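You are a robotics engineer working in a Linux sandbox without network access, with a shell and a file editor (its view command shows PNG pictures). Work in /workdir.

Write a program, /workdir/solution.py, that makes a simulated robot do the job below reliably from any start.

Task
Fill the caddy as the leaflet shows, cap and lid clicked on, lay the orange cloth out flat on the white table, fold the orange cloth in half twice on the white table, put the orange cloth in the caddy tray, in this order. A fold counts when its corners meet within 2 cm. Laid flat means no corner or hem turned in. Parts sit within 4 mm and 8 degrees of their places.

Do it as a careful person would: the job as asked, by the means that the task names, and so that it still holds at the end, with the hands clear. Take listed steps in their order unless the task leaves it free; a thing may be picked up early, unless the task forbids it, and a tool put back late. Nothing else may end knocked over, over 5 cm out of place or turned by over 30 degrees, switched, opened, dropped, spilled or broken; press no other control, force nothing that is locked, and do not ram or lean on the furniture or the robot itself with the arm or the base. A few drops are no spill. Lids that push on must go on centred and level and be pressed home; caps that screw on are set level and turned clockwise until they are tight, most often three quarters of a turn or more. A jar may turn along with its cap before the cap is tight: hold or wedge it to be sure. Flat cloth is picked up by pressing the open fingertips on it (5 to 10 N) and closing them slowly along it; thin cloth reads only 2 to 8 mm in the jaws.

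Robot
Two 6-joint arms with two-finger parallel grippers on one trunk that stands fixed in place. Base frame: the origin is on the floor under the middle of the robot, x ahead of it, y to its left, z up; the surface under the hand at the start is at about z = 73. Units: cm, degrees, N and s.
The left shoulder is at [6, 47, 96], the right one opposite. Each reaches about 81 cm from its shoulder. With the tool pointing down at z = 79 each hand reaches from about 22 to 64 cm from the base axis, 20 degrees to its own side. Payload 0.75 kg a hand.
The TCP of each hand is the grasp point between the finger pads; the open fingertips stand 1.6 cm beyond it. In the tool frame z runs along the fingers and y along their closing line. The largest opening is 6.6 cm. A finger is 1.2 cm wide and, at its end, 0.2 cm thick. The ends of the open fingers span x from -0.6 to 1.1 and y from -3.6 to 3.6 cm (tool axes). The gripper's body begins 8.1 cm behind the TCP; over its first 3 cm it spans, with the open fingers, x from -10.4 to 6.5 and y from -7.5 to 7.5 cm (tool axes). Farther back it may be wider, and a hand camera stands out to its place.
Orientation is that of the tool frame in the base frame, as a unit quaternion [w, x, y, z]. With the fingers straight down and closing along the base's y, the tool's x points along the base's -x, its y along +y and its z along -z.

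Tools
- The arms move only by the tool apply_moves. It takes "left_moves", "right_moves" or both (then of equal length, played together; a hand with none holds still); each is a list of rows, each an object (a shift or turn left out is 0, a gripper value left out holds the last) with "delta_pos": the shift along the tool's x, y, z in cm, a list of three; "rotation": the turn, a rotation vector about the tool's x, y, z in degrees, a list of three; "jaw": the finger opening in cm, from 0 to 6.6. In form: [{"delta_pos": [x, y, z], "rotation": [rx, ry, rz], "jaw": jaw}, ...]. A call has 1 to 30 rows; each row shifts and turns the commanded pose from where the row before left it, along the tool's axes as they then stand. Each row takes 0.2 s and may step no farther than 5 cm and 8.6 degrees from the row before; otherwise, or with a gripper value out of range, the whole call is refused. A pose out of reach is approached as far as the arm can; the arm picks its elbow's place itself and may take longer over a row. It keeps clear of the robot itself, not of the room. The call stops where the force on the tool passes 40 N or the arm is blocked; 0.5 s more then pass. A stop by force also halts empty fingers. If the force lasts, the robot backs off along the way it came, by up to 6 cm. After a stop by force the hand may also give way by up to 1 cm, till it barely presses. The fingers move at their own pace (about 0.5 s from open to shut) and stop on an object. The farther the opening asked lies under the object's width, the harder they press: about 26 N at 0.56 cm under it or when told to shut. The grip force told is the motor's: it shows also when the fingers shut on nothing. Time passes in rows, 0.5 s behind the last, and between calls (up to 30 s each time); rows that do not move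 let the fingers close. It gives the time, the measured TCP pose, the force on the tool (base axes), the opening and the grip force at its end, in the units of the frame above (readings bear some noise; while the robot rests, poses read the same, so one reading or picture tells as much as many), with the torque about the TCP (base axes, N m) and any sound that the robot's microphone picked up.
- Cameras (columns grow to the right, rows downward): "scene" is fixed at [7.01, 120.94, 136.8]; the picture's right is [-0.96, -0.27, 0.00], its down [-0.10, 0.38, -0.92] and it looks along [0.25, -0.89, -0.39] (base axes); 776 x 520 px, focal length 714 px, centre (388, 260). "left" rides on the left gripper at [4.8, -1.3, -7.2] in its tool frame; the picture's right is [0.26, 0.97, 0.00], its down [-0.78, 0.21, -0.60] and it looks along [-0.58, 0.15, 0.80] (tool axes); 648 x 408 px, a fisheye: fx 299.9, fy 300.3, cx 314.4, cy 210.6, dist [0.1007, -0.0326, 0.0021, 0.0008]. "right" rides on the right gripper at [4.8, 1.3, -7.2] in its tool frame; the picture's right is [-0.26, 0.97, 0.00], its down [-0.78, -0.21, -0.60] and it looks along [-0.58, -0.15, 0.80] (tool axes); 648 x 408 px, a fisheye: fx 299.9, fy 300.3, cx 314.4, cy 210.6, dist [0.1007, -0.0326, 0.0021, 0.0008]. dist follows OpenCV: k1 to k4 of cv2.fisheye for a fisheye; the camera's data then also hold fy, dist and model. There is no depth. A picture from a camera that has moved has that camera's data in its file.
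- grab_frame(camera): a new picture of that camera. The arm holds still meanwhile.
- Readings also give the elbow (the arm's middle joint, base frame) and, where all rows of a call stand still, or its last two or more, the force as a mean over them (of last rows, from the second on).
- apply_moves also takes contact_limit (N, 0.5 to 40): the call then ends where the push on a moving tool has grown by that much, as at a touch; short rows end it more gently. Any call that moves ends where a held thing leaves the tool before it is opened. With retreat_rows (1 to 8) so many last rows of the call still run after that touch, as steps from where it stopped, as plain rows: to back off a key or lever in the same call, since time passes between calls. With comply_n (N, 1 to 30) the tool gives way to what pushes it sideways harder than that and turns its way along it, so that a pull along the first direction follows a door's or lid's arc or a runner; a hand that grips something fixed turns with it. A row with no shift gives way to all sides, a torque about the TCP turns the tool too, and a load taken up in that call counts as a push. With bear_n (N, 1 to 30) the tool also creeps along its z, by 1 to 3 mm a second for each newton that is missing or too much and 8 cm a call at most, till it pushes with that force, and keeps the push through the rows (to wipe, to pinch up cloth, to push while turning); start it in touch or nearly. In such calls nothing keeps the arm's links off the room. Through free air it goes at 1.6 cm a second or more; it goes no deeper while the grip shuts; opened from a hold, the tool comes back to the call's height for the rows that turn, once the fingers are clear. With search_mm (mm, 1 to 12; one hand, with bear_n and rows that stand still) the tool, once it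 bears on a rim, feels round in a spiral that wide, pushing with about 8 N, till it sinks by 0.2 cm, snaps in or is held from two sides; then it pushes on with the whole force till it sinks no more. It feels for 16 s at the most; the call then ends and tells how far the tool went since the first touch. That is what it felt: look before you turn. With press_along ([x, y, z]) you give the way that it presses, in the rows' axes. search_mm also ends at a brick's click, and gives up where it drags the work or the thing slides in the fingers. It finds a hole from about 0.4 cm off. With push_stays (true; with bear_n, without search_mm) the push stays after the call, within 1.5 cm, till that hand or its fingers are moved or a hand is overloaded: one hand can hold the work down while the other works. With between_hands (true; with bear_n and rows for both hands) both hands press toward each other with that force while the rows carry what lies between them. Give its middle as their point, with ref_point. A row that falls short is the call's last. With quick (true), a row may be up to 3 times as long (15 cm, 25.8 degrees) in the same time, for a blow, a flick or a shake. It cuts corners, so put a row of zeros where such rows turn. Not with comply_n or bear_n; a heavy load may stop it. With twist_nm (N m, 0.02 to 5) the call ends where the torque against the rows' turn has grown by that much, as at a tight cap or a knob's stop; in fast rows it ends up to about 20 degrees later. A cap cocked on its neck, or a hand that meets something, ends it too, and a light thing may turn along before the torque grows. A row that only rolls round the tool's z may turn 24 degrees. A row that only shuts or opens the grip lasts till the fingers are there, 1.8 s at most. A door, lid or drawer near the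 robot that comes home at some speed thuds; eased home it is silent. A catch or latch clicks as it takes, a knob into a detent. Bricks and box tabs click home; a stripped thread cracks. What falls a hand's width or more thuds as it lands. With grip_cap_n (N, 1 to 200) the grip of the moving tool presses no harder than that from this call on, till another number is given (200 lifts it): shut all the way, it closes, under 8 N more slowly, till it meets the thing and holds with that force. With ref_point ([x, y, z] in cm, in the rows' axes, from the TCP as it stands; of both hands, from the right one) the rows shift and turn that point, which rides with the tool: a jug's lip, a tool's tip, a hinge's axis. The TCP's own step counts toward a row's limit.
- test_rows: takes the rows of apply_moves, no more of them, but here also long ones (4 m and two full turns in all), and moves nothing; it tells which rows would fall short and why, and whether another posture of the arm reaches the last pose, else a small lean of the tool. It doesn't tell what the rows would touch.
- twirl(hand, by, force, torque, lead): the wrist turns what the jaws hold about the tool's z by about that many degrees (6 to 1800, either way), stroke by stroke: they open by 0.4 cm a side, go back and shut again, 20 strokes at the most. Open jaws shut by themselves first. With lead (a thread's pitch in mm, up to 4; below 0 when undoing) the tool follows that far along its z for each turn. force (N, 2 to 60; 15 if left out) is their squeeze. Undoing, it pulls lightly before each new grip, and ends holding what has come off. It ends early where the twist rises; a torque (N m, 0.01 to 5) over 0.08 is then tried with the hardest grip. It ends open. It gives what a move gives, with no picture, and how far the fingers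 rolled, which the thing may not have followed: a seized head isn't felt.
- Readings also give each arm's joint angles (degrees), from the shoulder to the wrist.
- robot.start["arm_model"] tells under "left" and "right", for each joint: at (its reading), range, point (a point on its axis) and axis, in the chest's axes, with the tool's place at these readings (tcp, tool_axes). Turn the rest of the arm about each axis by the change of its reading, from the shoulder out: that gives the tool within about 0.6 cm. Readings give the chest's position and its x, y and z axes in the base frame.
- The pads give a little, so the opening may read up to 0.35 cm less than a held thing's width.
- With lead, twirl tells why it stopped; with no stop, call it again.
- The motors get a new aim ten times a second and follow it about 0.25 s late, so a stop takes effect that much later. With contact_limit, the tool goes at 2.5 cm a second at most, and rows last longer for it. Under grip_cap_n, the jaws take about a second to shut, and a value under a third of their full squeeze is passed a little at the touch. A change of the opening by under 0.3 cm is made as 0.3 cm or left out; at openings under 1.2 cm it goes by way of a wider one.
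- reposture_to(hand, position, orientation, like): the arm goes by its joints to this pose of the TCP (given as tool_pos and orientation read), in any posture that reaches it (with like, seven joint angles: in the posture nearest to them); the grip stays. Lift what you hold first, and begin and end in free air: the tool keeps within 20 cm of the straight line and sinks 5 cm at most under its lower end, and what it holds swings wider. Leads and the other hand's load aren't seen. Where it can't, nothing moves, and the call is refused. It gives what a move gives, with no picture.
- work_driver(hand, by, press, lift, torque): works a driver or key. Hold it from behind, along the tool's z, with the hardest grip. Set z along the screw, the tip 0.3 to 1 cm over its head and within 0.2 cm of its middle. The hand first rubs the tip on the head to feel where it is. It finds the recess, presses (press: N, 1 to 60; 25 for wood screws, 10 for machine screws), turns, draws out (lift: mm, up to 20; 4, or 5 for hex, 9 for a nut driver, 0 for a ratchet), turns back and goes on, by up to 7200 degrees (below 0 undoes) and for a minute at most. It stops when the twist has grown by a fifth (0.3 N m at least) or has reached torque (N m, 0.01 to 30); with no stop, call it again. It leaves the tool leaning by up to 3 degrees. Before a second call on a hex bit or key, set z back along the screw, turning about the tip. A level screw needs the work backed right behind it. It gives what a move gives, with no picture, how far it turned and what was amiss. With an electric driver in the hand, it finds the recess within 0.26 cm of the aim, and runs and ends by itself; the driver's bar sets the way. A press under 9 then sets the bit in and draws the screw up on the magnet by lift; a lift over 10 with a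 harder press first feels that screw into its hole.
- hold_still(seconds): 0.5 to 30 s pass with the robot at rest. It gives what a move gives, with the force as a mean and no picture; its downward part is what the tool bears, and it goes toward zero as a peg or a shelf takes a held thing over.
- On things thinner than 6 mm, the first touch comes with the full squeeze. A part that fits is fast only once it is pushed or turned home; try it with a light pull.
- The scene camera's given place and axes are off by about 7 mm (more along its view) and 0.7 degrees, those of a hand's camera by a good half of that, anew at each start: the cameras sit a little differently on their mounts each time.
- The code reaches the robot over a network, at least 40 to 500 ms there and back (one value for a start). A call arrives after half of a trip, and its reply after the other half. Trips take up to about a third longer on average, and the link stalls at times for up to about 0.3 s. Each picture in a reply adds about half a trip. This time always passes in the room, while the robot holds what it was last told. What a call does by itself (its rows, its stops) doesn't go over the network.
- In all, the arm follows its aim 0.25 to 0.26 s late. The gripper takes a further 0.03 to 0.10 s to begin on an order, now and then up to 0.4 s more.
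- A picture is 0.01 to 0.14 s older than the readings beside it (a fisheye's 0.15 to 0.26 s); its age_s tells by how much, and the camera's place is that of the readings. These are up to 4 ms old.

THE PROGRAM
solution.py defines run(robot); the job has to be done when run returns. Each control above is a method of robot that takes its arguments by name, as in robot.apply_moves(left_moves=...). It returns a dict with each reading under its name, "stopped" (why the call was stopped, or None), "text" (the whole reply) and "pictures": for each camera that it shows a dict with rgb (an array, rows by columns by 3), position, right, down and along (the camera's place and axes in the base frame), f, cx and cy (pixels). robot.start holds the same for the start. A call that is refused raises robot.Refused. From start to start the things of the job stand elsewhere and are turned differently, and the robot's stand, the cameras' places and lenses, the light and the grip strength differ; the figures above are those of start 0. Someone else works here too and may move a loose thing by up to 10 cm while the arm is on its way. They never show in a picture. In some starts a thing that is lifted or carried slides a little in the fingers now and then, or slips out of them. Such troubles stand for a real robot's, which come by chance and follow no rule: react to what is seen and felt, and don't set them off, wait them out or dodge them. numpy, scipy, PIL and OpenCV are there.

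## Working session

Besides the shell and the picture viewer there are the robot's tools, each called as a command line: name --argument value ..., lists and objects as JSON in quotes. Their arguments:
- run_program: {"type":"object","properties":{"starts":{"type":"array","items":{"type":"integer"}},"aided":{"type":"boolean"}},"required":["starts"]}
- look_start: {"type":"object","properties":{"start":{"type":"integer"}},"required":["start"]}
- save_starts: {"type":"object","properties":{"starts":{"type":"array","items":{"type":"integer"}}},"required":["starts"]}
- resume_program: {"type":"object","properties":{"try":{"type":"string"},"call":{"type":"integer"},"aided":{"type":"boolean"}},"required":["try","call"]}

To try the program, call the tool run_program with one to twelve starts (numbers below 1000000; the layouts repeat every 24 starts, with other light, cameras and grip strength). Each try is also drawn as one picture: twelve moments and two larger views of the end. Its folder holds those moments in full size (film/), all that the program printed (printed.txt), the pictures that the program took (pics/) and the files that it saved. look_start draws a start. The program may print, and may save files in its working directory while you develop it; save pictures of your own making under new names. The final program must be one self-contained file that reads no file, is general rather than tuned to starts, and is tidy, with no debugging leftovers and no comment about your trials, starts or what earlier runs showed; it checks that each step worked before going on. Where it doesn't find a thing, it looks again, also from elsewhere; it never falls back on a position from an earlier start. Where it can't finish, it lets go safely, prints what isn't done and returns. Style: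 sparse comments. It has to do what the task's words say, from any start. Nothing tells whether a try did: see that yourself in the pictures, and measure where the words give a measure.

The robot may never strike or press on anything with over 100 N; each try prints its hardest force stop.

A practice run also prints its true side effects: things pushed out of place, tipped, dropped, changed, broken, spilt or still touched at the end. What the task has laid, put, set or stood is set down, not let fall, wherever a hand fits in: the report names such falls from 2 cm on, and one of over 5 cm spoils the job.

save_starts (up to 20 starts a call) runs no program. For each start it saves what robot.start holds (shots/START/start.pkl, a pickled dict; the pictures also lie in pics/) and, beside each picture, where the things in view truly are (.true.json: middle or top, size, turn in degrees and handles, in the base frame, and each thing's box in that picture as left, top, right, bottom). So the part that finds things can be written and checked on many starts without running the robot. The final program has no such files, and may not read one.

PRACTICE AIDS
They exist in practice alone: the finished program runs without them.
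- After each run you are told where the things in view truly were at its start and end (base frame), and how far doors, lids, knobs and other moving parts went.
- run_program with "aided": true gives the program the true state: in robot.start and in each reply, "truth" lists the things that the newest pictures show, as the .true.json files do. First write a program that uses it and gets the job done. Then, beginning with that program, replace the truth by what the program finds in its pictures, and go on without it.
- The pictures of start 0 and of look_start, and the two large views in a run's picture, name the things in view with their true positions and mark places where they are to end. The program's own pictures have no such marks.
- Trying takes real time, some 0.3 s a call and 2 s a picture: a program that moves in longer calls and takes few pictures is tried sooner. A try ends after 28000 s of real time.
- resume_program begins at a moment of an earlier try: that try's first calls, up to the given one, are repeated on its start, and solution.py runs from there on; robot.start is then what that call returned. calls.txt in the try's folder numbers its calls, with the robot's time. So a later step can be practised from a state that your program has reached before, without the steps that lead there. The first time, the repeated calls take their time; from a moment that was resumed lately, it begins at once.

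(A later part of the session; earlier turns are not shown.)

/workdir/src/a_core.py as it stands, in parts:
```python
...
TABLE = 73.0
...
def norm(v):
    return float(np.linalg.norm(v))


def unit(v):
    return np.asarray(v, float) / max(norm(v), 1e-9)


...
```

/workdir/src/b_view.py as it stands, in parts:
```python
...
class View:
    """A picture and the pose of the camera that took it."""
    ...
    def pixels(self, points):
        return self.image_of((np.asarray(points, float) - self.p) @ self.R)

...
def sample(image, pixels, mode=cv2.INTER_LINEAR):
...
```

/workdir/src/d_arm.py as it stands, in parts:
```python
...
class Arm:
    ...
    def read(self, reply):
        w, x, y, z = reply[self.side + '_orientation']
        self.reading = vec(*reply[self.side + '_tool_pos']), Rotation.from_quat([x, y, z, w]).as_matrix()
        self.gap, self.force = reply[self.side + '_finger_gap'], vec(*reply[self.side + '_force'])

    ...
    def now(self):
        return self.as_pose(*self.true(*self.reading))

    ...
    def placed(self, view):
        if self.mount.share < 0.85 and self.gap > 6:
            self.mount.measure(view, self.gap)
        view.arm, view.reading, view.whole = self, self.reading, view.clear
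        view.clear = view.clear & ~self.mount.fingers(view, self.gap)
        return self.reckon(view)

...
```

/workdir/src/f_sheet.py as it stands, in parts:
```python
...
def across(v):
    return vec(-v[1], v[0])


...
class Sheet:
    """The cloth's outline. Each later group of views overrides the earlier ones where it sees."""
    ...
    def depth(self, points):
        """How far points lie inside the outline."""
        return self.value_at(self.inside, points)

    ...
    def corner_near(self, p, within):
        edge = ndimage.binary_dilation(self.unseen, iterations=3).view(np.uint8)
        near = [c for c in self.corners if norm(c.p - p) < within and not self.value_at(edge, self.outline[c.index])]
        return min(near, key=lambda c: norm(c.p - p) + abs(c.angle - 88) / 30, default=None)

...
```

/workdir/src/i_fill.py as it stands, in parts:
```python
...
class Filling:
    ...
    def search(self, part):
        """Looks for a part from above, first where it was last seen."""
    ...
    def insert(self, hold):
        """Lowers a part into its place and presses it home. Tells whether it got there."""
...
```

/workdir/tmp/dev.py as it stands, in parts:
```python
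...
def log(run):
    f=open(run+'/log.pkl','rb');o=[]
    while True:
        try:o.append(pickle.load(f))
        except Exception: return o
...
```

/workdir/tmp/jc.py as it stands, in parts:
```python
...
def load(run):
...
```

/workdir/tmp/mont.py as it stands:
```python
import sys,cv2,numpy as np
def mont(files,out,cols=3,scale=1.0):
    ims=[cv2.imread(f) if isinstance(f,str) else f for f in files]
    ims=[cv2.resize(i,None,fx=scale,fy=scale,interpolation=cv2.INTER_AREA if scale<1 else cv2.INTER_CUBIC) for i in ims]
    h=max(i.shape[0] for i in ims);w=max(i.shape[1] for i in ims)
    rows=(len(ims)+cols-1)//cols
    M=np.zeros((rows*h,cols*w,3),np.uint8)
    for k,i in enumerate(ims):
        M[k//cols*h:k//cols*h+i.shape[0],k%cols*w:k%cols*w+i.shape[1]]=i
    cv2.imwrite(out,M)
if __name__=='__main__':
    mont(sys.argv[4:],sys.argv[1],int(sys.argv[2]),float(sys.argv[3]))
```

```bash
cd /workdir && python3 tmp/sm.py 054 | cut -c1-1500
```

```text
054_start113 !opped in row 4 (right hand): i !force !force !topped in row 4 (right hand):  !force !force  |#1[161] 0.33 Pl:0.2 Pr:0.4 T19  |#2[181] 0.79 s1.3 Hl:0.16 Hr:0.2 T23  |#3[202] 0.98 s0.8  |#4[215] 0.98 s0.7 rp Hl:0.2 Hr:0.18 T22  |#5[240] 0.95 s1.1  |#6[253] 0.95 s0.7 Hl:0.18 Hr:0.2 !reach  |#7[303] 0.48  |#8[312] 0.48  |#9[324] 0.48 rp rp Hl:0.32 Hr:0.0 NOPLAN !reach  |#10[364] 0.46 rp rp rp rp Hl:0.0 Hr:0.0 NOPLAN  |#11[411] 0.49  |#12[420] 0.49 rp rp rp rp Hl:0.3 Hr:0.0 NOPLAN !reach  |#13[460] 0.45  |#14[469] 0.47  |#15[478] 0.49 rp rp rp rp Hl:0.24 Hr:0.16  |#16[533] 0.49
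054_start114 !force !force !force  |#1[130] 0.24 Pl:0.28 Pr:0.0 Pr1:0.0 Pr2:0.0  |#2[159] 0.36 rp rp !reach Hl:0.31 Hr:0.15 T26  |#3[195] 0.53 Pl:0.22 Pr:0.25 T18  |#4[212] 0.76 rp Hl:0.15 Hr:0.15 !left T21  |#5[237] 0.29 Pl:0.31 Pr:0.22 T17  |#6[255] 0.32 Pl:0.19 Pr:0.25 T25  |#7[275] 0.41 Pl:0.15 Pr:0.15 T21  |#8[294] 0.61 Hl:0.25 Hr:0.19 T20  |#9[313] 0.91 s3.7 Hl:0.15 Hr:0.19 T24  |#10[333] 0.94 s0.9  |#11[352] 0.93 s0.6 Hl:0.25 Hr:0.15  |#12[395] 0.50  |#13[404] 0.49  |#14[413] 0.50 Hl:0.31 Hr:0.37 !reach  |#15[473] 0.26 Hr:0.19 END [4.38 8.52 1.7  7.54 0.74 1.1  4.97 9.22 1.1  4.78 8.82 2.  ] [0.6 1.  1.1 8.4 8.6 8.9] 2906
054_start115 !opped in row 4 (right hand): i !force !force  |#1[124] 0.31 !left !left Pl:0.23 Pr:0.2 T28  |#2[151] 0.58 Pl:0.23 Pr:0.23 T20  |#3[168] 0.82 s0.6 Hl:0.16 Hr:0.2 T23  |#4[189] 0.97 s0.6  |#5[202] 0.97 s0.6 Hl:0.16 Hr:0.23  |#6[256] 0.51  |#7[269] 0.51 Hl:0.27 Hr:0.16  |#8[339] 0.29 rp Hr:0.66 END [3.46 8.33 1.6  3.87 4.73 1.9  2.66 7.83 0.7  5.46 7.34 0.7 ] [1.3 2.4 2.8 3.3 3.5 3.6] 1836
054_start116 !force !force  |#1[122] 0.23 Pl:0.25 Pr:0.17 T23  |#2[144] 0.60 Pl:0.22 Pr:0.22 T18  |#3[160] 0.76 Hl:0.25 Hr:0.17 T24  |#4[179] 0.96 s0.6  |#5[191] 0.96 s0.6 Hl:0.17 Hr:0.2  |#6[236] 0.50  |#7[246] 0.50  |#8[256] 0.50 Hl:0.25 Hr:0.2  |#9[305] 0.25 rp rp Hr:0.56 END [6.88 4.65 1.7  3.89 8.06 1.   5.19 7.66 1.2  3.99 7.06 1.2 ] [1.  1.3 1.4 3.5 3.8 4.6] 1773
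054_start117 !opped in row 4 (right hand): i !force !force !force  |#1[137] 0.22 SHAKE Pr:0.36  |#2[150] 0.33 Pl:0.4 Pr:0.31 T29  |#3[169] 0.47 Pl:0.16 Pr:0.06 Pr1:0.28 T18  |#4[194] 0.40 Pl:0.19 Pr:0.19 T35  |#5[215] 0.37 Pl:0.23 Pr:0.2 T19  |#6[233] 0.58 Pl:0.39 Pr:0.23 T17  |#7[250] 0.71 Hl:0.16 Hr:0.2 T23  |#8[269] 0.95 s0.5  |#9[281] 0.95 s0.6 rp Hl:0.16 Hr:0.31 T24  |#10[305] 0.97 s2.4  |#11[317] 0.97 s2.3 Pl:0.2 Pr:0.34 !left T20  |#12[332] 0.31 Pl:0.31 Pr:0.35 T17  |#13[351] 0.31 Pl:0.28 Pr:0.34 T8  |#14[368] 0.30 !left Pl:0.21 Pr:0.42 T24  |#15[391] 0.28 !left Pl:0.18 Pr:0.39 T24  |#16[411] 0.35 Pl:0.21 Pr:0.16 T13  |#17[429] 0.57
054_start118 !left raise Trouble('the caddy could not be made out') <run_path>.Trouble: the caddy could not be made out  |#1[50] 0.29 Pl:0.22 Pr:0.28 T26  |#2[72] 0.41 !left Pl:0.0 Pr:0.22 Pl1:0.0 Pl2:0.22 T16  |#3[106] 0.63 Hl:0.14 Hr:0.25 T19  |#4[130] 0.77 Pl:0.17 Pr:0.14 T18  |#5[147] 0.76 rp Hl:0.0 Hr:0.14 Hl1:0.17 T22  |#6[180] 0.94 s1.6  |#7[205] 0.94 s1.6 Hl:0.14 Hr:0.17 T23 !left  |#8[228] 0.26 Pl:0.17 Pr:0.22 T16  |#9[248] 0.21 Pl:0.22 Pr:0.0 Pr1:0.22 T16  |#10[274] 0.22 Pl:0.22 Pr:0.2 T18  |#11[292] 0.26 Pl:0.25 Pr:0.28 T18  |#12[310] 0.41 Pl:0.28 Pr:0.2 T8  |#13[328] 0.55 !left Pl:0.81 Pr:0.22 T20  |#14[354] 0.79 s2.5 Pl:0.14 Pr:0.73 T21  |#15[377] 0.83 s2.3
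054_start119 !force !force  |#1[120] 0.22 Pl:0.41 Pr:0.48 T20  |#2[144] 0.33 Pl:0.22 Pr:0.18 T18  |#3[164] 0.32 !left Pl:0.41 Pr:0.22 T27  |#4[186] 0.22 Pl:0.55 Pr:0.18 T28  |#5[206] 0.25 Pl:0.22 Pr:0.18 T14  |#6[223] 0.63 Hl:0.18 Hr:0.18 T23  |#7[243] 0.93 s0.9  |#8[255] 0.93 s1.0 Hl:0.15 Hr:0.33  |#9[293] 0.50  |#10[302] 0.49  |#11[311] 0.50  |#12[320] 0.50  |#13[329] 0.50 Hl:0.26 Hr:0.33  |#14[389] 0.26 Hr:0.89 END [4.12 6.76 1.5  3.53 6.99 1.4  5.52 6.69 1.9  3.63 6.88 1.  ] [0.4 0.6 0.7 1.5 2.1 2.1] 2580
054_start120 !force !force !force  |#1[126] 0.30 Pl:0.86 Pr:0.16 T31  |#2[151] 0.45 Pl:0.32 Pr:0.32 T16  |#3[167] 0.76 s3.0 Hl:0.16 Hr:0.22 T24  |#4[188] 0.95 s1.4  |#5[207] 0.95 s1.3 rp Hl:0.24 Hr:0.2 T24  |#6[233] 0.96 s1.0  |#7[245] 0.96 s1.4 rp Hl:0.16 Hr:0.16  |#8[281] 0.51  |#9[290] 0.51  |#10[299] 0.51 Hl:0.8 Hr:0.22  |#11[369] 0.29 rp rp Hr:0.36 END [4.01 7.05 1.9  4.62 7.24 0.7  5.59 5.43 0.7  2.5  5.98 0.6 ] [1.4 2.1 2.3 2.5 2.6 3.1] 2132
054_start121 !force !force !force !force !force  |#1[134] 0.30 SHAKE Pr:0.0 Pr1:0.62  |#2[155] 0.22 Pl:0.18 Pr:0.42 T19  |#3[174] 0.48 !left Pl:0.2 Pr:0.22 T17  |#4[193] 0.76 Hl:0.16 Hr:0.18 T24  |#5[212] 0.93 s0.7  |#6[224] 0.93 s0.8 rp Hl:0.16 Hr:0.22 T23  |#7[248] 0.97 s0.9  |#8[267] 0.96 s0.4 Hl:0.2 Hr:0.18  |#9[312] 0.50  |#10[321] 0.50  |#11[330] 0.50  |#12[339] 0.50 Hl:0.4 Hr:0.24 !reach  |#13[428] 0.28 Hr:0.42 END [5.45 7.34 1.   5.55 7.34 1.1  4.81 8.82 1.8  6.53 4.16 2.4 ] [0.1 1.8 1.8 3.6 3.6 5. ] 2362
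054_start122 !opped in row 4 (right hand): i !force !force !opped in row 4 (right hand): i !force  |#1[128] 0.24 Pl:0.21 Pr:0.18 T30  |#2[152] 0.66 Hl:0.21 Hr:0.21 T24  |#3[171] 0.94 s1.1  |#4[195] 0.94 s0.9 Hl:0.21 Hr:0.18 T22  |#5[214] 0.96 s1.3  |#6[226] 0.96 s1.4 rp Hl:0.29 Hr:0.18 T24  |#7[251] 0.94 s0.4  |#8[263] 0.94 s0.4 Hl:0.23 Hr:0.21  |#9[321] 0.52  |#10[330] 0.51  |#11[339] 0.47 Hl:0.23 Hr:0.21  |#12[409] 0.30 Pl:0.39 Pr:0.18 T15  |#13[426] 0.35 Pl:0.18 Pr:0.29 T22  |#14[444] 0.33 Pl:0.18 Pr:0.18 T15  |#15[460] 0.76 Hl:0.26 Hr:0.31 T24  |#16[481] 0.95 s0.6  |#17[493] 0.95 s0.6 Hl:0.18 Hr:0.18  |#18[536] 0.51  |#19[545] 0.50  |#20[554] 0.47 rp !reach Hl:0.23 Hr:0.18 !reach raise Trouble('the cloth was not found') <run_path>.Trouble: the cloth was not found
054_start123 !force !force  |#1[128] 0.22 Pl:0.22 Pr:0.22 T14  |#2[147] 0.73 Hl:0.2 Hr:0.18 T24  |#3[167] 0.94 s0.5  |#4[179] 0.94 s0.7 !reach Hl:0.15 Hr:0.17  |#5[212] 0.51  |#6[221] 0.48 Hl:0.22 Hr:0.29 !reach  |#7[268] 0.26  |#8[270] 0.26 Pl:0.18 Pr:0.0 Pr1:0.0 Pr2:0.0  |#9[297] 0.26 rp rp rp rp Hl:0.0 Hr:0.0 NOPLAN !reach raise Trouble('the cloth was not found') <run_path>.Trouble: the cloth was not found
054_start124 !force !force !force  |#1[135] 0.26 Pl:0.17 Pr:0.17 T30  |#2[160] 0.54 !left Pl:0.17 Pr:0.17 T22  |#3[179] 0.74 Hl:0.17 Hr:0.23 !left T30  |#4[203] 0.28 SHAKE Pl:0.2  |#5[216] 0.22 SHAKE Pl:0.32  |#6[229] 0.25 SHAKE Pl:0.0 Pl1:0.81  |#7[250] 0.25 SHAKE Pl:0.2  |#8[263] 0.23 SHAKE Pl:0.29  |#9[276] 0.24 SHAKE Pl:0.29  |#10[289] 0.22 SHAKE Pl:0.26  |#11[302] 0.23 SHAKE Pl:0.2  |#12[317] 0.27 SHAKE Pl:0.32  |#13[333] 0.30 SHAKE Pl:0.23  |#14[349] 0.26 Pl:0.38 Pr:0.38 T14  |#15[368] 0.37 !reach Pl:0.29 Pr:0.0 Pr1:0.35 T19  |#16[393] 0.45
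```

```bash
cd /workdir && cat > tmp/f2.py <<'E'
import sys,glob,re,numpy as np
def C(l):
    v=re.findall(r'\[([^\]]*)\]',l.split('|')[-1])
    if len(v)!=4: return ''
    c=np.array([list(map(float,x.split())) for x in v]); d=np.sort([np.linalg.norm(c[i]-c[j]) for i in range(4) for j in range(i)])
    return 'd%s'%(d[:2].round(1) if d[-1]>20 else d[[2,-1]].round(1))
for d in sorted(glob.glob('runs/%s_start*'%sys.argv[1])):
    if len(sys.argv)>2 and d[-3:] not in sys.argv[2:]: continue
    on=False; o=[]
    for l in open(d+'/notes.txt'):
        w=l.split()
        if len(w)<2: continue
        if w[1]=='FOLD1': on=True; o.append('\n  [%s]F1 %s'%(w[0],w[2])); continue
        if w[1]=='taut': on=False
        if not on: continue
        if w[1]=='SURVEY':
            m=re.findall(r'\[([^\]]*)\]',l); s=list(map(float,m[1].split())); o.append('S%s'%(s[:2] if s[-1]>20 else [s[2],s[-1]]))
        elif w[1]=='box': o.append('%sx%s'%(w[2][:4],w[4][:4]))
        elif w[1]=='slide1': o.append('SL')
        elif w[1]=='Hem': o.append('H%s%s(p%s s%s d%s g%s)'%(w[2],w[3],w[w.index('pitch')+1],w[w.index('skew')+1],w[w.index('depth')+1][:3],w[-1]))
        elif w[1]=='chew': o.append('chew')
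        elif w[1]=='land' and w[2]=='low': o.append('low %s %s'%(w[3],C(l)))
        elif w[1]=='LEFT': o.append('BACK')
        elif w[1] in('down','released'): o.append(w[1][:3]+' '+C(l))
        elif w[1]=='landed' and 'creased' in w: o.append('%s%s c%s %s'%(w[2],w[3],w[w.index('creased')+1],C(l)))
        elif w[1]=='landed': o.append('TRAY '+' '.join(w[4:]).split('|')[0]+C(l))
        elif w[1]=='FOLD2': o.append('[%s]F2 %s\n    '%(w[0],w[2]))
    print(d[-3:],*o)
E
python3 tmp/f2.py 054
```

```text
113 
  [301]F1 True S[1.5, 2.2] 27.9x13.2 SL S[1.6, 2.2] 27.5x13.7 SL S[1.5, 2.2] 27.4x13.7 l0 c1.67 d[1.5 2.2] l1 c1.44 d[1.5 2. ] Hl0(p-4 s0 d3.7 g0.32) Hr0(p-24 s-20 d3.9 g0.0) [359]F2 None
     S[1.4, 2.2] 27.3x13.6 l0 c1.38 d[1.4 2.2] l1 c0.65 d[1.5 2.1] Hl0(p-4 s0 d2.5 g0.0) Hr0(p-24 s-40 d2.0 g0.0) [408]F2 None
     S[1.4, 2.6] 27.3x14.4 SL S[1.5, 2.7] 27.3x14.5 l0 c0.0 d[1.5 2.7] Hl0(p0 s0 d7.1 g0.3) Hr0(p-28 s-20 d2.4 g0.0) [458]F2 None
     S[1.4, 2.8] 27.5x14.8 SL S[1.4, 3.2] 27.1x14.4 SL S[1.4, 2.9] 27.1x14.5 l0 c2.82 d[1.4 2.9] l1 c0.0 d[1.4 2.7] chew Hl0(p-4 s0 d4.0 g0.24) Hr0(p-24 s-20 d2.2 g0.16) low 3.24 d[2.1 6.2] BACK [528]F2 None
     S[1.9, 2.1]
114 
  [393]F1 True S[0.5, 2.0] 28.4x13.5 SL S[0.4, 2.0] 27.7x13.6 SL S[0.5, 2.1] 27.7x13.4 l0 c0.0 d[0.5 2.1] Hl0(p0 s0 d3.5 g0.31) Hr0(p-36 s-20 d2.4 g0.37) low 0.0 d[1.3 2.2] dow d[7.6 9.2] rel d[4.4 8.9] l0 c2.48 d[3.8 8.9] l1 c1.35 d[2.4 5.8] r0 c2.55 d[2.4 5.8] r1 c0.0 d[2.4 6. ] [471]F2 True
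     S[2.4, 6.0] 14.3x13.5 Hr0(p20 s0 d2.6 g0.19) TRAY [-9.26 -6.35] [6.05 8.73] 0.73 d[1.3 5.5] SL TRAY [-8.84 -6.71] [7.77 8.7 ] 0.79 d[1.1 8.9] 14.9x14.9
115 
  [250]F1 True S[2.2, 3.1] 28.4x14.1 SL S[2.1, 2.7] 28.0x14.6 l0 c0.71 d[2.1 2.7] chew Hl0(p0 s0 d3.8 g0.27) Hr0(p-28 s-20 d2.0 g0.16) low 0.0 d[2.5 3. ] dow d[5.6 6.8] rel d[3.  4.6] l0 c2.28 d[3.  4.6] l1 c0.78 d[3.3 4.4] r0 c2.71 d[3.3 4.4] r1 c2.06 d[3.2 4.8] r2 c2.08 d[3.3 4.9] r3 c1.63 d[3.2 4.7] [337]F2 True
     S[3.2, 4.7] 15.7x15.0 Hr0(p32 s0 d2.7 g0.66) TRAY [-9.38 -8.82] [7.72 8.15] 0.73 d[2.8 4.1] SL TRAY [-9.27 -8.53] [8.03 8.17] 0.77 d[2.8 3.8] SL TRAY [-9.26 -8.43] [8.12 8.32] 0.78 d[2.8 3.6] 15.0x14.8
116 
  [234]F1 True S[1.6, 1.7] 28.2x13.6 SL S[1.5, 1.8] 28.0x13.7 SL S[1.6, 2.0] 27.8x14.1 l0 c0.0 d[1.6 2. ] Hl0(p-8 s0 d3.3 g0.25) Hr0(p-24 s-20 d2.4 g0.2) low 0.0 d[0.6 1.8] dow d[3.6 4.3] rel d[1.6 3.2] l0 c2.64 d[1.6 3.2] l1 c0.82 d[1.4 2.3] r0 c1.28 d[1.4 2.3] [302]F2 True
     S[1.4, 2.3] 14.5x13.9 Hr0(p20 s-10 d2.5 g0.56) TRAY [-8.45 -7.29] [6.66 7.83] 0.76 d[1.4 4.6] 15.0x14.9
117
118
119 
  [291]F1 True S[1.4, 2.5] 28.3x14.2 SL S[1.3, 2.2] 28.0x13.8 SL S[1.4, 2.3] 28.2x13.8 SL S[1.5, 2.2] 27.9x13.8 SL S[1.4, 2.2] 27.8x13.9 l0 c0.88 d[1.4 2.2] Hl0(p-8 s20 d3.6 g0.26) Hr0(p-24 s-10 d2.7 g0.33) low 0.0 d[1.6 3.5] dow d[4.6 5.3] rel d[1.4 2.5] l0 c3.57 d[1.4 2.5] l1 c1.03 d[1.6 2.6] r0 c4.12 d[1.6 2.6] r1 c0.0 d[1.6 2.7] [387]F2 True
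     S[1.6, 2.7] 15.0x13.9 Hr0(p20 s0 d2.8 g0.89) TRAY [-8.81 -6.6 ] [7.01 7.42] 0.81 d[0.7 2.1] 15.0x13.9
120 
  [279]F1 True S[2.3, 2.7] 28.3x14.3 SL S[2.3, 2.6] 27.5x14.3 SL S[2.3, 2.6] 27.8x14.5 l0 c1.0 d[2.3 2.6] l1 c0.0 d[2.2 2.6] chew Hl0(p-8 s0 d3.2 g0.8) Hr0(p-24 s-10 d2.5 g0.22) low 0.0 d[19.7 19.8] dow d[3.5 4.5] rel d[2.6 4.2] l0 c1.61 d[2.6 4.2] l1 c0.0 d[2.3 3.9] r0 c2.27 d[2.3 3.9] r1 c3.4 d[2.3 3.9] r2 c0.53 d[2.4 4. ] [367]F2 True
     S[2.4, 4.0] 14.9x14.2 Hr0(p24 s0 d0.9 g0.36) TRAY [-9.52 -9.97] [6.33 6.05] 0.69 d[2.2 4.1] SL TRAY [-9.11 -8.29] [6.99 6.98] 0.76 d[2.3 3.1] 15.1x13.8
121 
  [310]F1 True S[0.9, 1.6] 28.0x13.4 SL S[0.8, 1.7] 27.2x13.2 SL S[0.8, 1.7] 27.3x13.3 SL S[0.8, 1.6] 27.1x13.5 l0 c0.82 d[0.8 1.6] Hl0(p-8 s0 d3.4 g0.4) Hr0(p-28 s0 d2.8 g0.24) low 0.0 d[1.  1.7] dow d[3.8 4.9] rel d[2.3 2.8] l0 c3.68 d[2.3 3.8] l1 c0.74 d[2.  2.7] r0 c2.69 d[2.  2.7] r1 c2.81 d[2.9 3. ] r2 c6.12 d[2.9 3. ] r3 c1.44 d[2.9 3. ] [426]F2 True
     S[2.9, 3.0] 14.4x13.9 Hr0(p20 s0 d2.9 g0.42) TRAY [-9.16 -7.09] [6.47 8.74] 0.75 d[2.3 2.9] SL TRAY [-8.27 -7.48] [7.66 8.32] 0.76 d[1.8 5. ] 15.8x14.3
122 
  [319]F1 True S[1.7, 2.4] 28.0x14.2 SL S[1.5, 2.3] 27.8x13.7 SL S[1.5, 2.7] 25.0x14.0 l0 c0.0 d[1.5 2.7] chew Hl0(p-4 s0 d3.4 g0.23) Hr0(p-32 s-30 d1.8 g0.21) low 0.0 d[1.6 2.8] dow d[7.7 8.5] rel d[3.5 5.1] l0 c4.46 d[3.5 5.1] l1 c2.69 d[2.9 4.3] l2 c3.75 d[2.7 4.2] l3 c3.81 d[2.8 4.3] [407]F2 False
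     S[2.8, 4.3] 
  [534]F1 True S[1.1, 1.4] 27.8x14.0 SL S[1.0, 3.2] 27.3x13.5 SL S[0.8, 3.3] 26.4x13.9 l0 c2.31 d[0.8 3.3] l1 c2.24 d[0.6 3.1] Hl0(p-4 s0 d4.2 g0.23) Hr0(p-32 s-10 d2.1 g0.18) low 0.0 d[1.2 1.7] dow d[10.8 11.6] rel d[ 6. 10.] [598]F2 False
    
123 
  [209]F1 True S[1.5, 2.2] 28.1x13.9 SL S[1.9, 2.1] 25.9x14.9 l0 c0.0 d[1.9 2.1] Hl0(p-4 s0 d3.5 g0.22) Hr0(p-32 s0 d2.6 g0.29) low 0.0 d[2.  2.4] dow d[4.9 6.8] rel d[4.9 7.2] l0 c4.48 d[5.7 7.4] l1 c1.63 d[3.5 4.7] l2 c1.56 d[3.5 4.7] l3 c1.79 d[3.5 4.7] r0 c0.0 d[3.5 4.7] [266]F2 True
     S[3.5, 4.7] 16.3x12.7 S[3.5, 4.7] S[3.1, 4.3] chew Hl0(p-4 s0 d3.4 g0.0) Hr0(p36 s0 d-8. g0.0)
124
```

```bash
cd /workdir && cat > tmp/f1.py <<'E'
import sys,glob,re,numpy as np
np.set_printoptions(precision=1,suppress=True,linewidth=200,sign=' ')
def C(l):
    v=re.findall(r'\[([^\]]*)\]',l.split('|')[-1])
    return np.array([list(map(float,x.split())) for x in v]) if len(v)==4 else None
f=lambda v:'(%s)'%','.join('%.1f'%x for x in v)
for d in sorted(glob.glob('runs/%s_start*'%sys.argv[1])):
    L=[l for l in open(d+'/notes.txt')]; 
    for k,l in enumerate(L):
        if 'FOLD1' not in l: continue
        j=max(i for i in range(k) if 'SURVEY' in L[i]); S=np.array(list(map(float,re.search(r'\[([^\]]*)\]',L[j]).group(1).split()))).reshape(4,3)
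        o=np.argsort(S[:,0]); near=sorted(o[:2],key=lambda i:-S[i,1]); far=sorted(o[2:],key=lambda i:-S[i,1])
        for s,side in enumerate('lr'):
            out=[]
            for l in L[j:k]:
                w=l.split(); c=C(l)
                if w[1]=='Hem' and w[2]==side: out.append('p%s s%s d%s i%s g%s'%(w[w.index('pitch')+1],w[w.index('skew')+1],w[w.index('depth')+1][:3],w[w.index('inset')+1][:3],w[-1]))
                if c is None: continue
                if w[1]=='land' and w[2]==side:
                    m=re.search(r'seen \(array\(\[([^\]]*)\]\), (\d+)',l); seen='see'+(f(np.array(list(map(float,m.group(1).split(','))))-c[near[s],:2])+m.group(2) if m else '-')
                    out.append(seen)
                if w[1]=='down':
                    tip=np.array(list(map(float,re.search(side.upper()+r' \[([^\]]*)\]',l).group(1).split())))
                    out.append('tip'+f(tip-c[near[s]]))
                if w[1] in('down','released') or w[1]=='landed' and w[2]==side: out.append(w[1][:3]+f(c[far[s]]-c[near[s]])+('c'+w[w.index('creased')+1][:3] if 'creased' in w else ''))
            print(d[-3:],side,*out)
E
python3 tmp/f1.py 054
```

```text
Traceback (most recent call last):
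  File "/workdir/tmp/f1.py", line 16, in <module>
    w=l.split(); c=C(l)
                   ~^^^
  File "/workdir/tmp/f1.py", line 5, in C
    return np.array([list(map(float,x.split())) for x in v]) if len(v)==4 else None
           ~~~~~~~~^^^^^^^^^^^^^^^^^^^^^^^^^^^^^^^^^^^^^^^^^
ValueError: setting an array element with a sequence. The requested array has an inhomogeneous shape after 1 dimensions. The detected shape was (4,) + inhomogeneous part.
```

```bash
cd /workdir && sed -i "s/    v=re.findall(r'\\\\\[(\[^\\\\\]\]\*)\\\\\]',l.split('|')\[-1\])/    v=re.findall(r'\\\\[([^\\\\]]*)\\\\]',l.split('|')[-1]) if '|' in l else []/" tmp/f1.py && sed -n 4p tmp/f1.py && python3 tmp/f1.py 054
```

```text
    v=re.findall(r'\[([^\]]*)\]',l.split('|')[-1]) if '|' in l else []
113 l p0 s0 d1.9 i3.6 g0.18 see(-0.2,-0.7)89 see(-0.2,-0.7)86 tip(1.7,-4.9,0.9) dow(2.9,-0.8,1.4) rel(-0.2,-1.4,2.1) lan(-0.2,-1.4,2.1)c0.9 lan(-0.9,-1.2,1.6)c0.4
113 r p24 s-10 d2.0 i2.8 g0.2 see(0.5,-0.1)94 see- tip(2.1,2.8,0.9) dow(2.1,0.9,0.9) rel(0.8,0.7,1.2) lan(0.8,0.7,1.1)c3.2 lan(-0.9,0.3,1.2)c0.0
114 l p12 s0 d2.7 i2.7 g0.25 see(0.1,-0.6)96 see(0.1,-0.7)96 tip(2.5,-3.7,0.6) dow(1.9,-1.2,0.9) rel(-0.2,-0.5,-0.1) lan(-0.2,-0.5,-0.1)c0.5
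114 r p16 s0 d2.2 i3.0 g0.15 see- see- tip(3.2,3.4,0.8) dow(3.2,1.8,0.9) rel(2.5,1.7,1.8) lan(2.5,1.7,1.8)c3.6 lan(0.9,0.5,1.7)c0.9
115 l p12 s0 d2.5 i3.4 g0.16 see(0.2,0.0)97 see- tip(2.2,-3.0,0.7) dow(1.4,-0.1,1.4) rel(-2.1,0.2,0.4) lan(-2.1,0.2,0.4)c0.6 lan(-2.3,0.4,0.3)c0.0
115 r p16 s0 d2.2 i3.1 g0.23 see(0.2,0.2)92 see(0.2,0.3)93 tip(4.5,4.3,1.4) dow(5.3,2.2,2.7) rel(-1.3,2.9,-0.2) lan(-1.1,2.9,-0.5)c2.4 lan(-1.2,2.6,-1.1)c0.6
116 l p0 s0 d2.0 i3.2 g0.17 see(-0.1,0.0)87 see(-0.1,0.1)88 tip(2.6,-3.1,1.2) dow(3.9,-1.2,1.0) rel(1.6,-0.4,2.1) lan(1.6,-0.4,2.1)c1.3 lan(0.7,0.2,1.4)c1.0
116 r p24 s-20 d2.0 i3.8 g0.2 see(0.6,-0.1)92 see(0.6,0.0)94 tip(2.0,4.2,1.3) dow(2.5,2.1,1.4) rel(-0.7,1.2,1.4) lan(-0.8,1.2,1.4)c0.8 lan(-1.3,0.7,0.9)c0.7
119 l p0 s0 d2.1 i3.7 g0.15 see(-1.5,-0.7)110 see(-1.3,-0.1)99 tip(1.4,-4.4,-0.8) dow(1.7,-0.5,0.4) rel(-2.1,-0.9,-0.6) lan(-2.1,-0.9,-0.6)c0.0
119 r p32 s0 d2.1 i4.1 g0.33 see(0.2,-0.2)91 see(0.3,0.2)87 tip(2.5,4.6,0.0) dow(1.3,0.1,0.6) rel(0.7,-0.1,-0.8) lan(0.7,-0.1,-0.8)c0.8 lan(1.1,-0.1,-0.9)c0.7
120 l p0 s0 d1.5 i3.2 g0.16 see(0.1,-0.3)91 see(0.1,0.0)83 tip(1.5,-3.5,1.1) dow(1.5,-1.7,3.0) rel(-1.4,-1.8,0.5) lan(-1.4,-1.8,0.5)c0.0
120 r p24 s-20 d1.3 i3.2 g0.16 see- see- tip(1.3,4.2,1.2) dow(-0.2,1.4,2.5) rel(-2.7,0.3,-0.4) lan(-2.7,0.3,-0.4)c0.0
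121 l p12 s0 d2.5 i2.8 g0.2 see(0.1,0.5)90 see(0.2,0.5)89 tip(2.7,-2.9,1.3) dow(3.7,-0.7,1.5) rel(0.0,-0.6,1.4) lan(0.0,-0.6,1.4)c2.1 lan(-0.5,-0.2,0.7)c0.8
121 r p12 s0 d2.6 i2.8 g0.18 see(0.5,0.0)90 see(0.5,0.0)92 tip(3.3,2.9,0.4) dow(3.6,1.1,0.4) rel(1.6,1.6,1.5) lan(1.7,1.6,1.5)c1.2 lan(0.5,0.7,1.4)c0.9
122 l p20 s0 d2.3 i3.6 g0.23 see(0.2,0.2)91 see(0.2,0.3)92 tip(2.5,-3.2,0.1) dow(3.1,-0.7,1.5) rel(-0.7,-0.6,0.1) lan(-0.7,-0.6,0.1)c4.2 lan(-1.7,0.0,-0.1)c0.0
122 r p24 s-10 d2.1 i2.8 g0.21 see(-0.5,-0.2)93 see(-0.7,-0.1)93 tip(1.6,2.7,1.2) dow(1.1,1.0,3.1) rel(-1.1,0.3,0.0) lan(-1.1,0.3,0.0)c1.6 lan(-2.2,0.1,0.0)c2.0 lan(-2.4,-0.2,0.0)c0.0
122 l p20 s0 d2.0 i2.5 g0.18 see(0.0,-0.5)90 see(0.0,-0.4)90 tip(2.2,-2.7,1.1) dow(1.8,-1.8,2.2) rel(1.0,-0.8,0.1) lan(1.0,-0.8,0.1)c2.6 lan(1.3,-0.5,0.3)c0.6
122 r p24 s-20 d2.3 i2.3 g0.18 see(-0.4,-0.4)94 see(-0.3,-0.2)96 tip(1.9,2.3,0.6) dow(1.7,0.4,2.0) rel(0.9,-0.7,0.0) lan(0.8,-0.7,0.0)c0.0
123 l p16 s0 d1.8 i2.9 g0.15 see(0.0,-0.5)92 see- tip(1.4,-3.2,1.0) dow(1.4,0.5,2.3) rel(-2.2,0.4,0.0) lan(-2.2,0.4,0.0)c0.0
123 r p20 s-10 d1.8 i2.7 g0.17 see(0.4,0.1)92 see(0.5,0.1)91 tip(2.6,3.0,1.7) dow(2.2,0.9,2.6) rel(-1.3,0.5,0.5) lan(-1.3,0.5,0.5)c0.0
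```

```bash
cd /workdir && cat > tmp/f3.py <<'E'
import sys,glob,re,numpy as np
def C(l):
    v=re.findall(r'\[([^\]]*)\]',l.split('|')[-1]) if '|' in l else []
    return np.array([list(map(float,x.split())) for x in v]) if len(v)==4 else None
f=lambda v:'(%s)'%','.join('%.1f'%x for x in v)
for d in sorted(glob.glob('runs/%s_start*'%sys.argv[1])):
    L=[l for l in open(d+'/notes.txt')]; 
    for k,l in enumerate(L):
        if 'FOLD1' not in l: continue
        j=max(i for i in range(k) if 'SURVEY' in L[i]); S=np.array(list(map(float,re.search(r'\[([^\]]*)\]',L[j]).group(1).split()))).reshape(4,3)
        o=np.argsort(S[:,0]); near=sorted(o[:2],key=lambda i:-S[i,1]); far=sorted(o[2:],key=lambda i:-S[i,1])
        out=[]; ref=None
        for l in L[j:k]:
            w=l.split(); c=C(l)
            if c is None: continue
            if w[1]=='land' and w[2]=='l' or w[1] in('down','released'):
                ref=c if ref is None else ref
                out.append(w[0]+w[1][:3]+f((c-(S if ref is c else ref))[near,0]))
                if w[1]=='down': out.append('z'+f([float(x.split()[2]) for x in re.findall(r'[LR] \[([^\]]*)\]',l)]))
        out.append('end'+f((c-ref)[near,0]) if c is not None else '')
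        print(d[-3:],f(S[near,0]),f(S[far,0]-S[near,0]),*out)
E
python3 tmp/f3.py 054; python3 tmp/mr.py 3 0.62 - 054_start115:219-232 054_start123:197-204
```

```text
113 (26.4,26.2) (25.7,25.7) 265lan(-0.3,2.5) 268lan(0.0,0.0) 274dow(0.0,0.1) z(74.0,74.5) 276rel(-0.1,0.0) end(0.6,0.8)
114 (28.3,26.9) (25.3,26.3) 364lan(1.2,0.9) 367lan(0.0,0.0) 373dow(0.1,-1.3) z(74.2,74.2) 375rel(0.0,-1.6) end(0.1,-1.1)
115 (26.0,26.3) (26.6,25.3) 214lan(1.9,-0.8) 217lan(0.1,-0.2) 223dow(0.6,-2.1) z(74.4,74.6) 225rel(0.4,-2.0) end(1.2,-1.3)
116 (25.4,28.2) (27.3,26.4) 203lan(1.4,2.4) 206lan(0.0,0.0) 212dow(-0.6,0.3) z(74.3,74.6) 214rel(-0.6,0.3) end(-0.2,0.6)
119 (26.9,26.2) (25.1,25.1) 267lan(1.5,0.8) 270lan(0.0,-0.1) 276dow(0.0,-0.7) z(74.3,74.6) 278rel(0.0,-0.8) end(-0.1,-0.8)
120 (26.5,25.8) (26.3,26.7) 262lan(-0.3,2.8) 265lan(0.0,0.0) 271dow(0.0,-0.5) z(74.2,74.8) 273rel(-0.1,-0.3) end(-0.1,-0.3)
121 (26.2,26.9) (26.8,26.7) 279lan(1.4,0.7) 282lan(0.0,0.0) 288dow(-0.1,-0.5) z(74.4,74.2) 290rel(-0.2,-0.8) end(0.2,-0.3)
122 (31.0,32.6) (24.5,25.0) 276lan(1.0,2.4) 279lan(0.0,0.0) 285dow(-0.1,-0.3) z(74.5,74.3) 287rel(-0.4,-0.6) end(0.1,-0.5)
122 (29.5,32.7) (26.9,26.5) 505lan(0.3,1.4) 508lan(0.0,0.0) 514dow(-0.5,0.0) z(74.6,74.7) 516rel(-0.5,0.0) end(0.6,0.1)
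123 (31.6,30.7) (25.4,25.6) 192lan(1.9,1.7) 195lan(0.0,0.0) 201dow(0.0,-0.5) z(74.1,74.8) 203rel(0.1,-0.5) end(0.1,-0.5)
```

View /workdir/tmp/m.png

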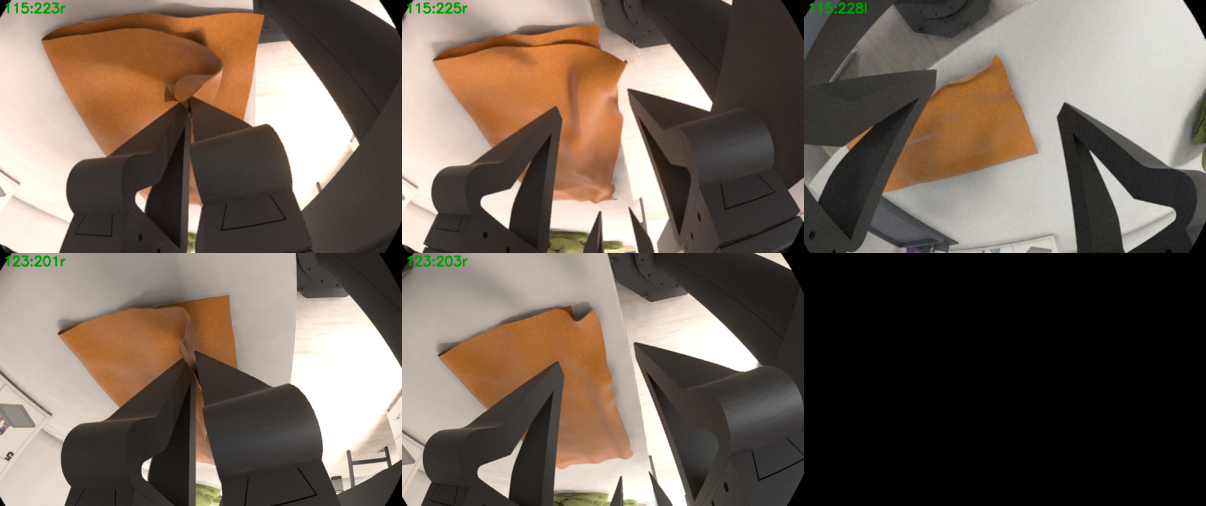

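```bash
cd /workdir && cat > tmp/rv.py <<'E'
import sys; sys.path.insert(0,'/workdir/tmp')
from dev import *
import re
note=lambda *a:None
def C(l):
    v=re.findall(r'\[([^\]]*)\]',l.split('|')[-1]) if '|' in l else []
    return np.array([list(map(float,x.split())) for x in v]) if len(v)==4 else None
class Replay:
    def __init__(s,d):
        s.d=d; s.L=log(d); s.G=[e for e in s.L if e[1]=='grab_frame']
        files=sorted([f for f in glob.glob(d+'/pics/*.png') if not os.path.basename(f).startswith('000')],key=lambda f:int(os.path.basename(f).split('_')[0]))
        s.files=dict(zip([e[0] for e in s.G],files[len(files)-len(s.G):])); s.notes=open(d+'/notes.txt').read().split('\n')
        s.states=sorted(int(f[-7:-4]) for f in glob.glob(d+'/state*.pkl'))
    def view(s,n):
        st=pickle.load(open('%s/state%03d.pkl'%(s.d,max([k for k in s.states if k<=n] or s.states[:1])),'rb'))
        e=next(e for e in s.L if e[0]==n); side=e[2]['camera']
        r=[e[3] for e in s.L if e[0]<=n and 'left_tool_pos' in e[3]][-1]
        a=object.__new__(Arm); vars(a).update(st['arms'][side]); a.mount=object.__new__(Mount); vars(a.mount).update(st['mounts'][side]); a.read(r)
        return a,a.placed(View(dict(e[3]['pictures'][side],rgb=cv2.imread(s.files[n])[:,:,::-1])))
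def plan(v,c,half=(12,12),level=73.3,cell=0.08):
    g=np.stack(np.meshgrid(np.arange(c[0]+half[0],c[0]-half[0],-cell),np.arange(c[1]+half[1],c[1]-half[1],-cell),indexing='ij'),-1)
    im=sample(v.rgb/v.white*215,v.pixels(np.dstack([g,np.full(g.shape[:2],level)])))
    return np.ascontiguousarray(np.clip(im,0,255)[:,:,::-1].astype(np.uint8)),lambda p:(int(round((c[1]+half[1]-p[1])/cell)),int(round((c[0]+half[0]-p[0])/cell)))
E
cat > tmp/b1.py <<'E'
from rv import *
ims=[]
for d in sorted(glob.glob('runs/054_start*')+glob.glob('runs/042_start*')):
    R=Replay(d); L=R.notes
    for k,l in enumerate(L):
        if 'FOLD1' not in l: continue
        j=max(i for i in range(k) if 'SURVEY' in L[i]); S=np.array(list(map(float,re.search(r'\[([^\]]*)\]',L[j]).group(1).split()))).reshape(4,3)
        o=np.argsort(S[:,0]); near=sorted(o[:2],key=lambda i:-S[i,1]); far=sorted(o[2:],key=lambda i:-S[i,1])
        dn=[l for l in L[j:k] if ' down ' in l]
        if not dn: continue
        fin=[C(l) for l in L[j:k] if 'landed' in l][-1]; e=(fin[far]-fin[near])
        n=int(dn[0].split()[0]); c=C(dn[0]); a,v=R.view(n); s=int(a.side=='right')
        sheet=Sheet([v],level=TABLE+0.6*(a.tip[2]-74.4)+0.3); inward=across(unit(c[near[0],:2]-c[near[1],:2])); al=-a.sign*-across(inward)*-1
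        al=unit(c[near[1-s],:2]-c[near[s],:2]); seen=sheet.corner_near(c[near[s],:2],3)
        p=seen.p if seen else c[near[s],:2]
        ts=np.arange(8,18,0.05); bs=[]
        for off in (1.5,3,4.5):
            dep=sheet.depth(p+off*al-ts[:,None]*inward); bs.append(ts[np.argmax(dep<0)])
        print(d[5:8],d[-3:],a.side[0],'yaw %4.0f'%a.now[3],'seen',None if not seen else ((seen.p-c[near[s],:2]).round(1),round(seen.angle)),'b',np.round(bs,1),'e %.1f z %.1f'%(-e[s,:2]@inward,e[s,2]),'zb %.1f'%(c[near[s],2]-73),'-> b* %.2f'%(np.mean(bs[:2])+e[s,:2]@inward/2))
E
cd /workdir && python3 tmp/b1.py
```

```text
054 113 r yaw   91 seen None b [14.  14.1 14.3] e -0.9 z 1.2 zb 0.6 -> b* 14.46
054 114 r yaw   89 seen None b [13.4 13.2 13.2] e 0.8 z 1.7 zb 0.4 -> b* 12.86
054 115 r yaw   92 seen None b [12.3 12.4 12.5] e -1.7 z -1.1 zb 0.2 -> b* 13.16
054 116 r yaw   96 seen None b [15.3 15.4 15.5] e -1.2 z 0.9 zb 0.3 -> b* 15.90
054 119 r yaw   94 seen (array([0.3, 1. ]), 93) b [16.  15.9 15.8] e 1.1 z -0.9 zb 1.6 -> b* 15.37
054 120 r yaw   88 seen None b [13.8 13.9 14. ] e -2.7 z -0.4 zb 0.6 -> b* 15.14
054 121 r yaw   92 seen None b [13.2 13.2 13.2] e 0.5 z 1.4 zb 0.8 -> b* 12.96
054 122 r yaw   93 seen (array([-0.4, -0. ]), 97) b [11.6 11.8 11.8] e -2.4 z 0.0 zb 0.1 -> b* 12.90
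054 122 r yaw   94 seen (array([-0.4, -0.2]), 96) b [14.4 14.7  8. ] e 0.7 z 0.0 zb 1.1 -> b* 14.17
054 123 r yaw   89 seen (array([0.4, 0.4]), 90) b [13.  12.9 13. ] e -1.3 z 0.5 zb 0.1 -> b* 13.59
```

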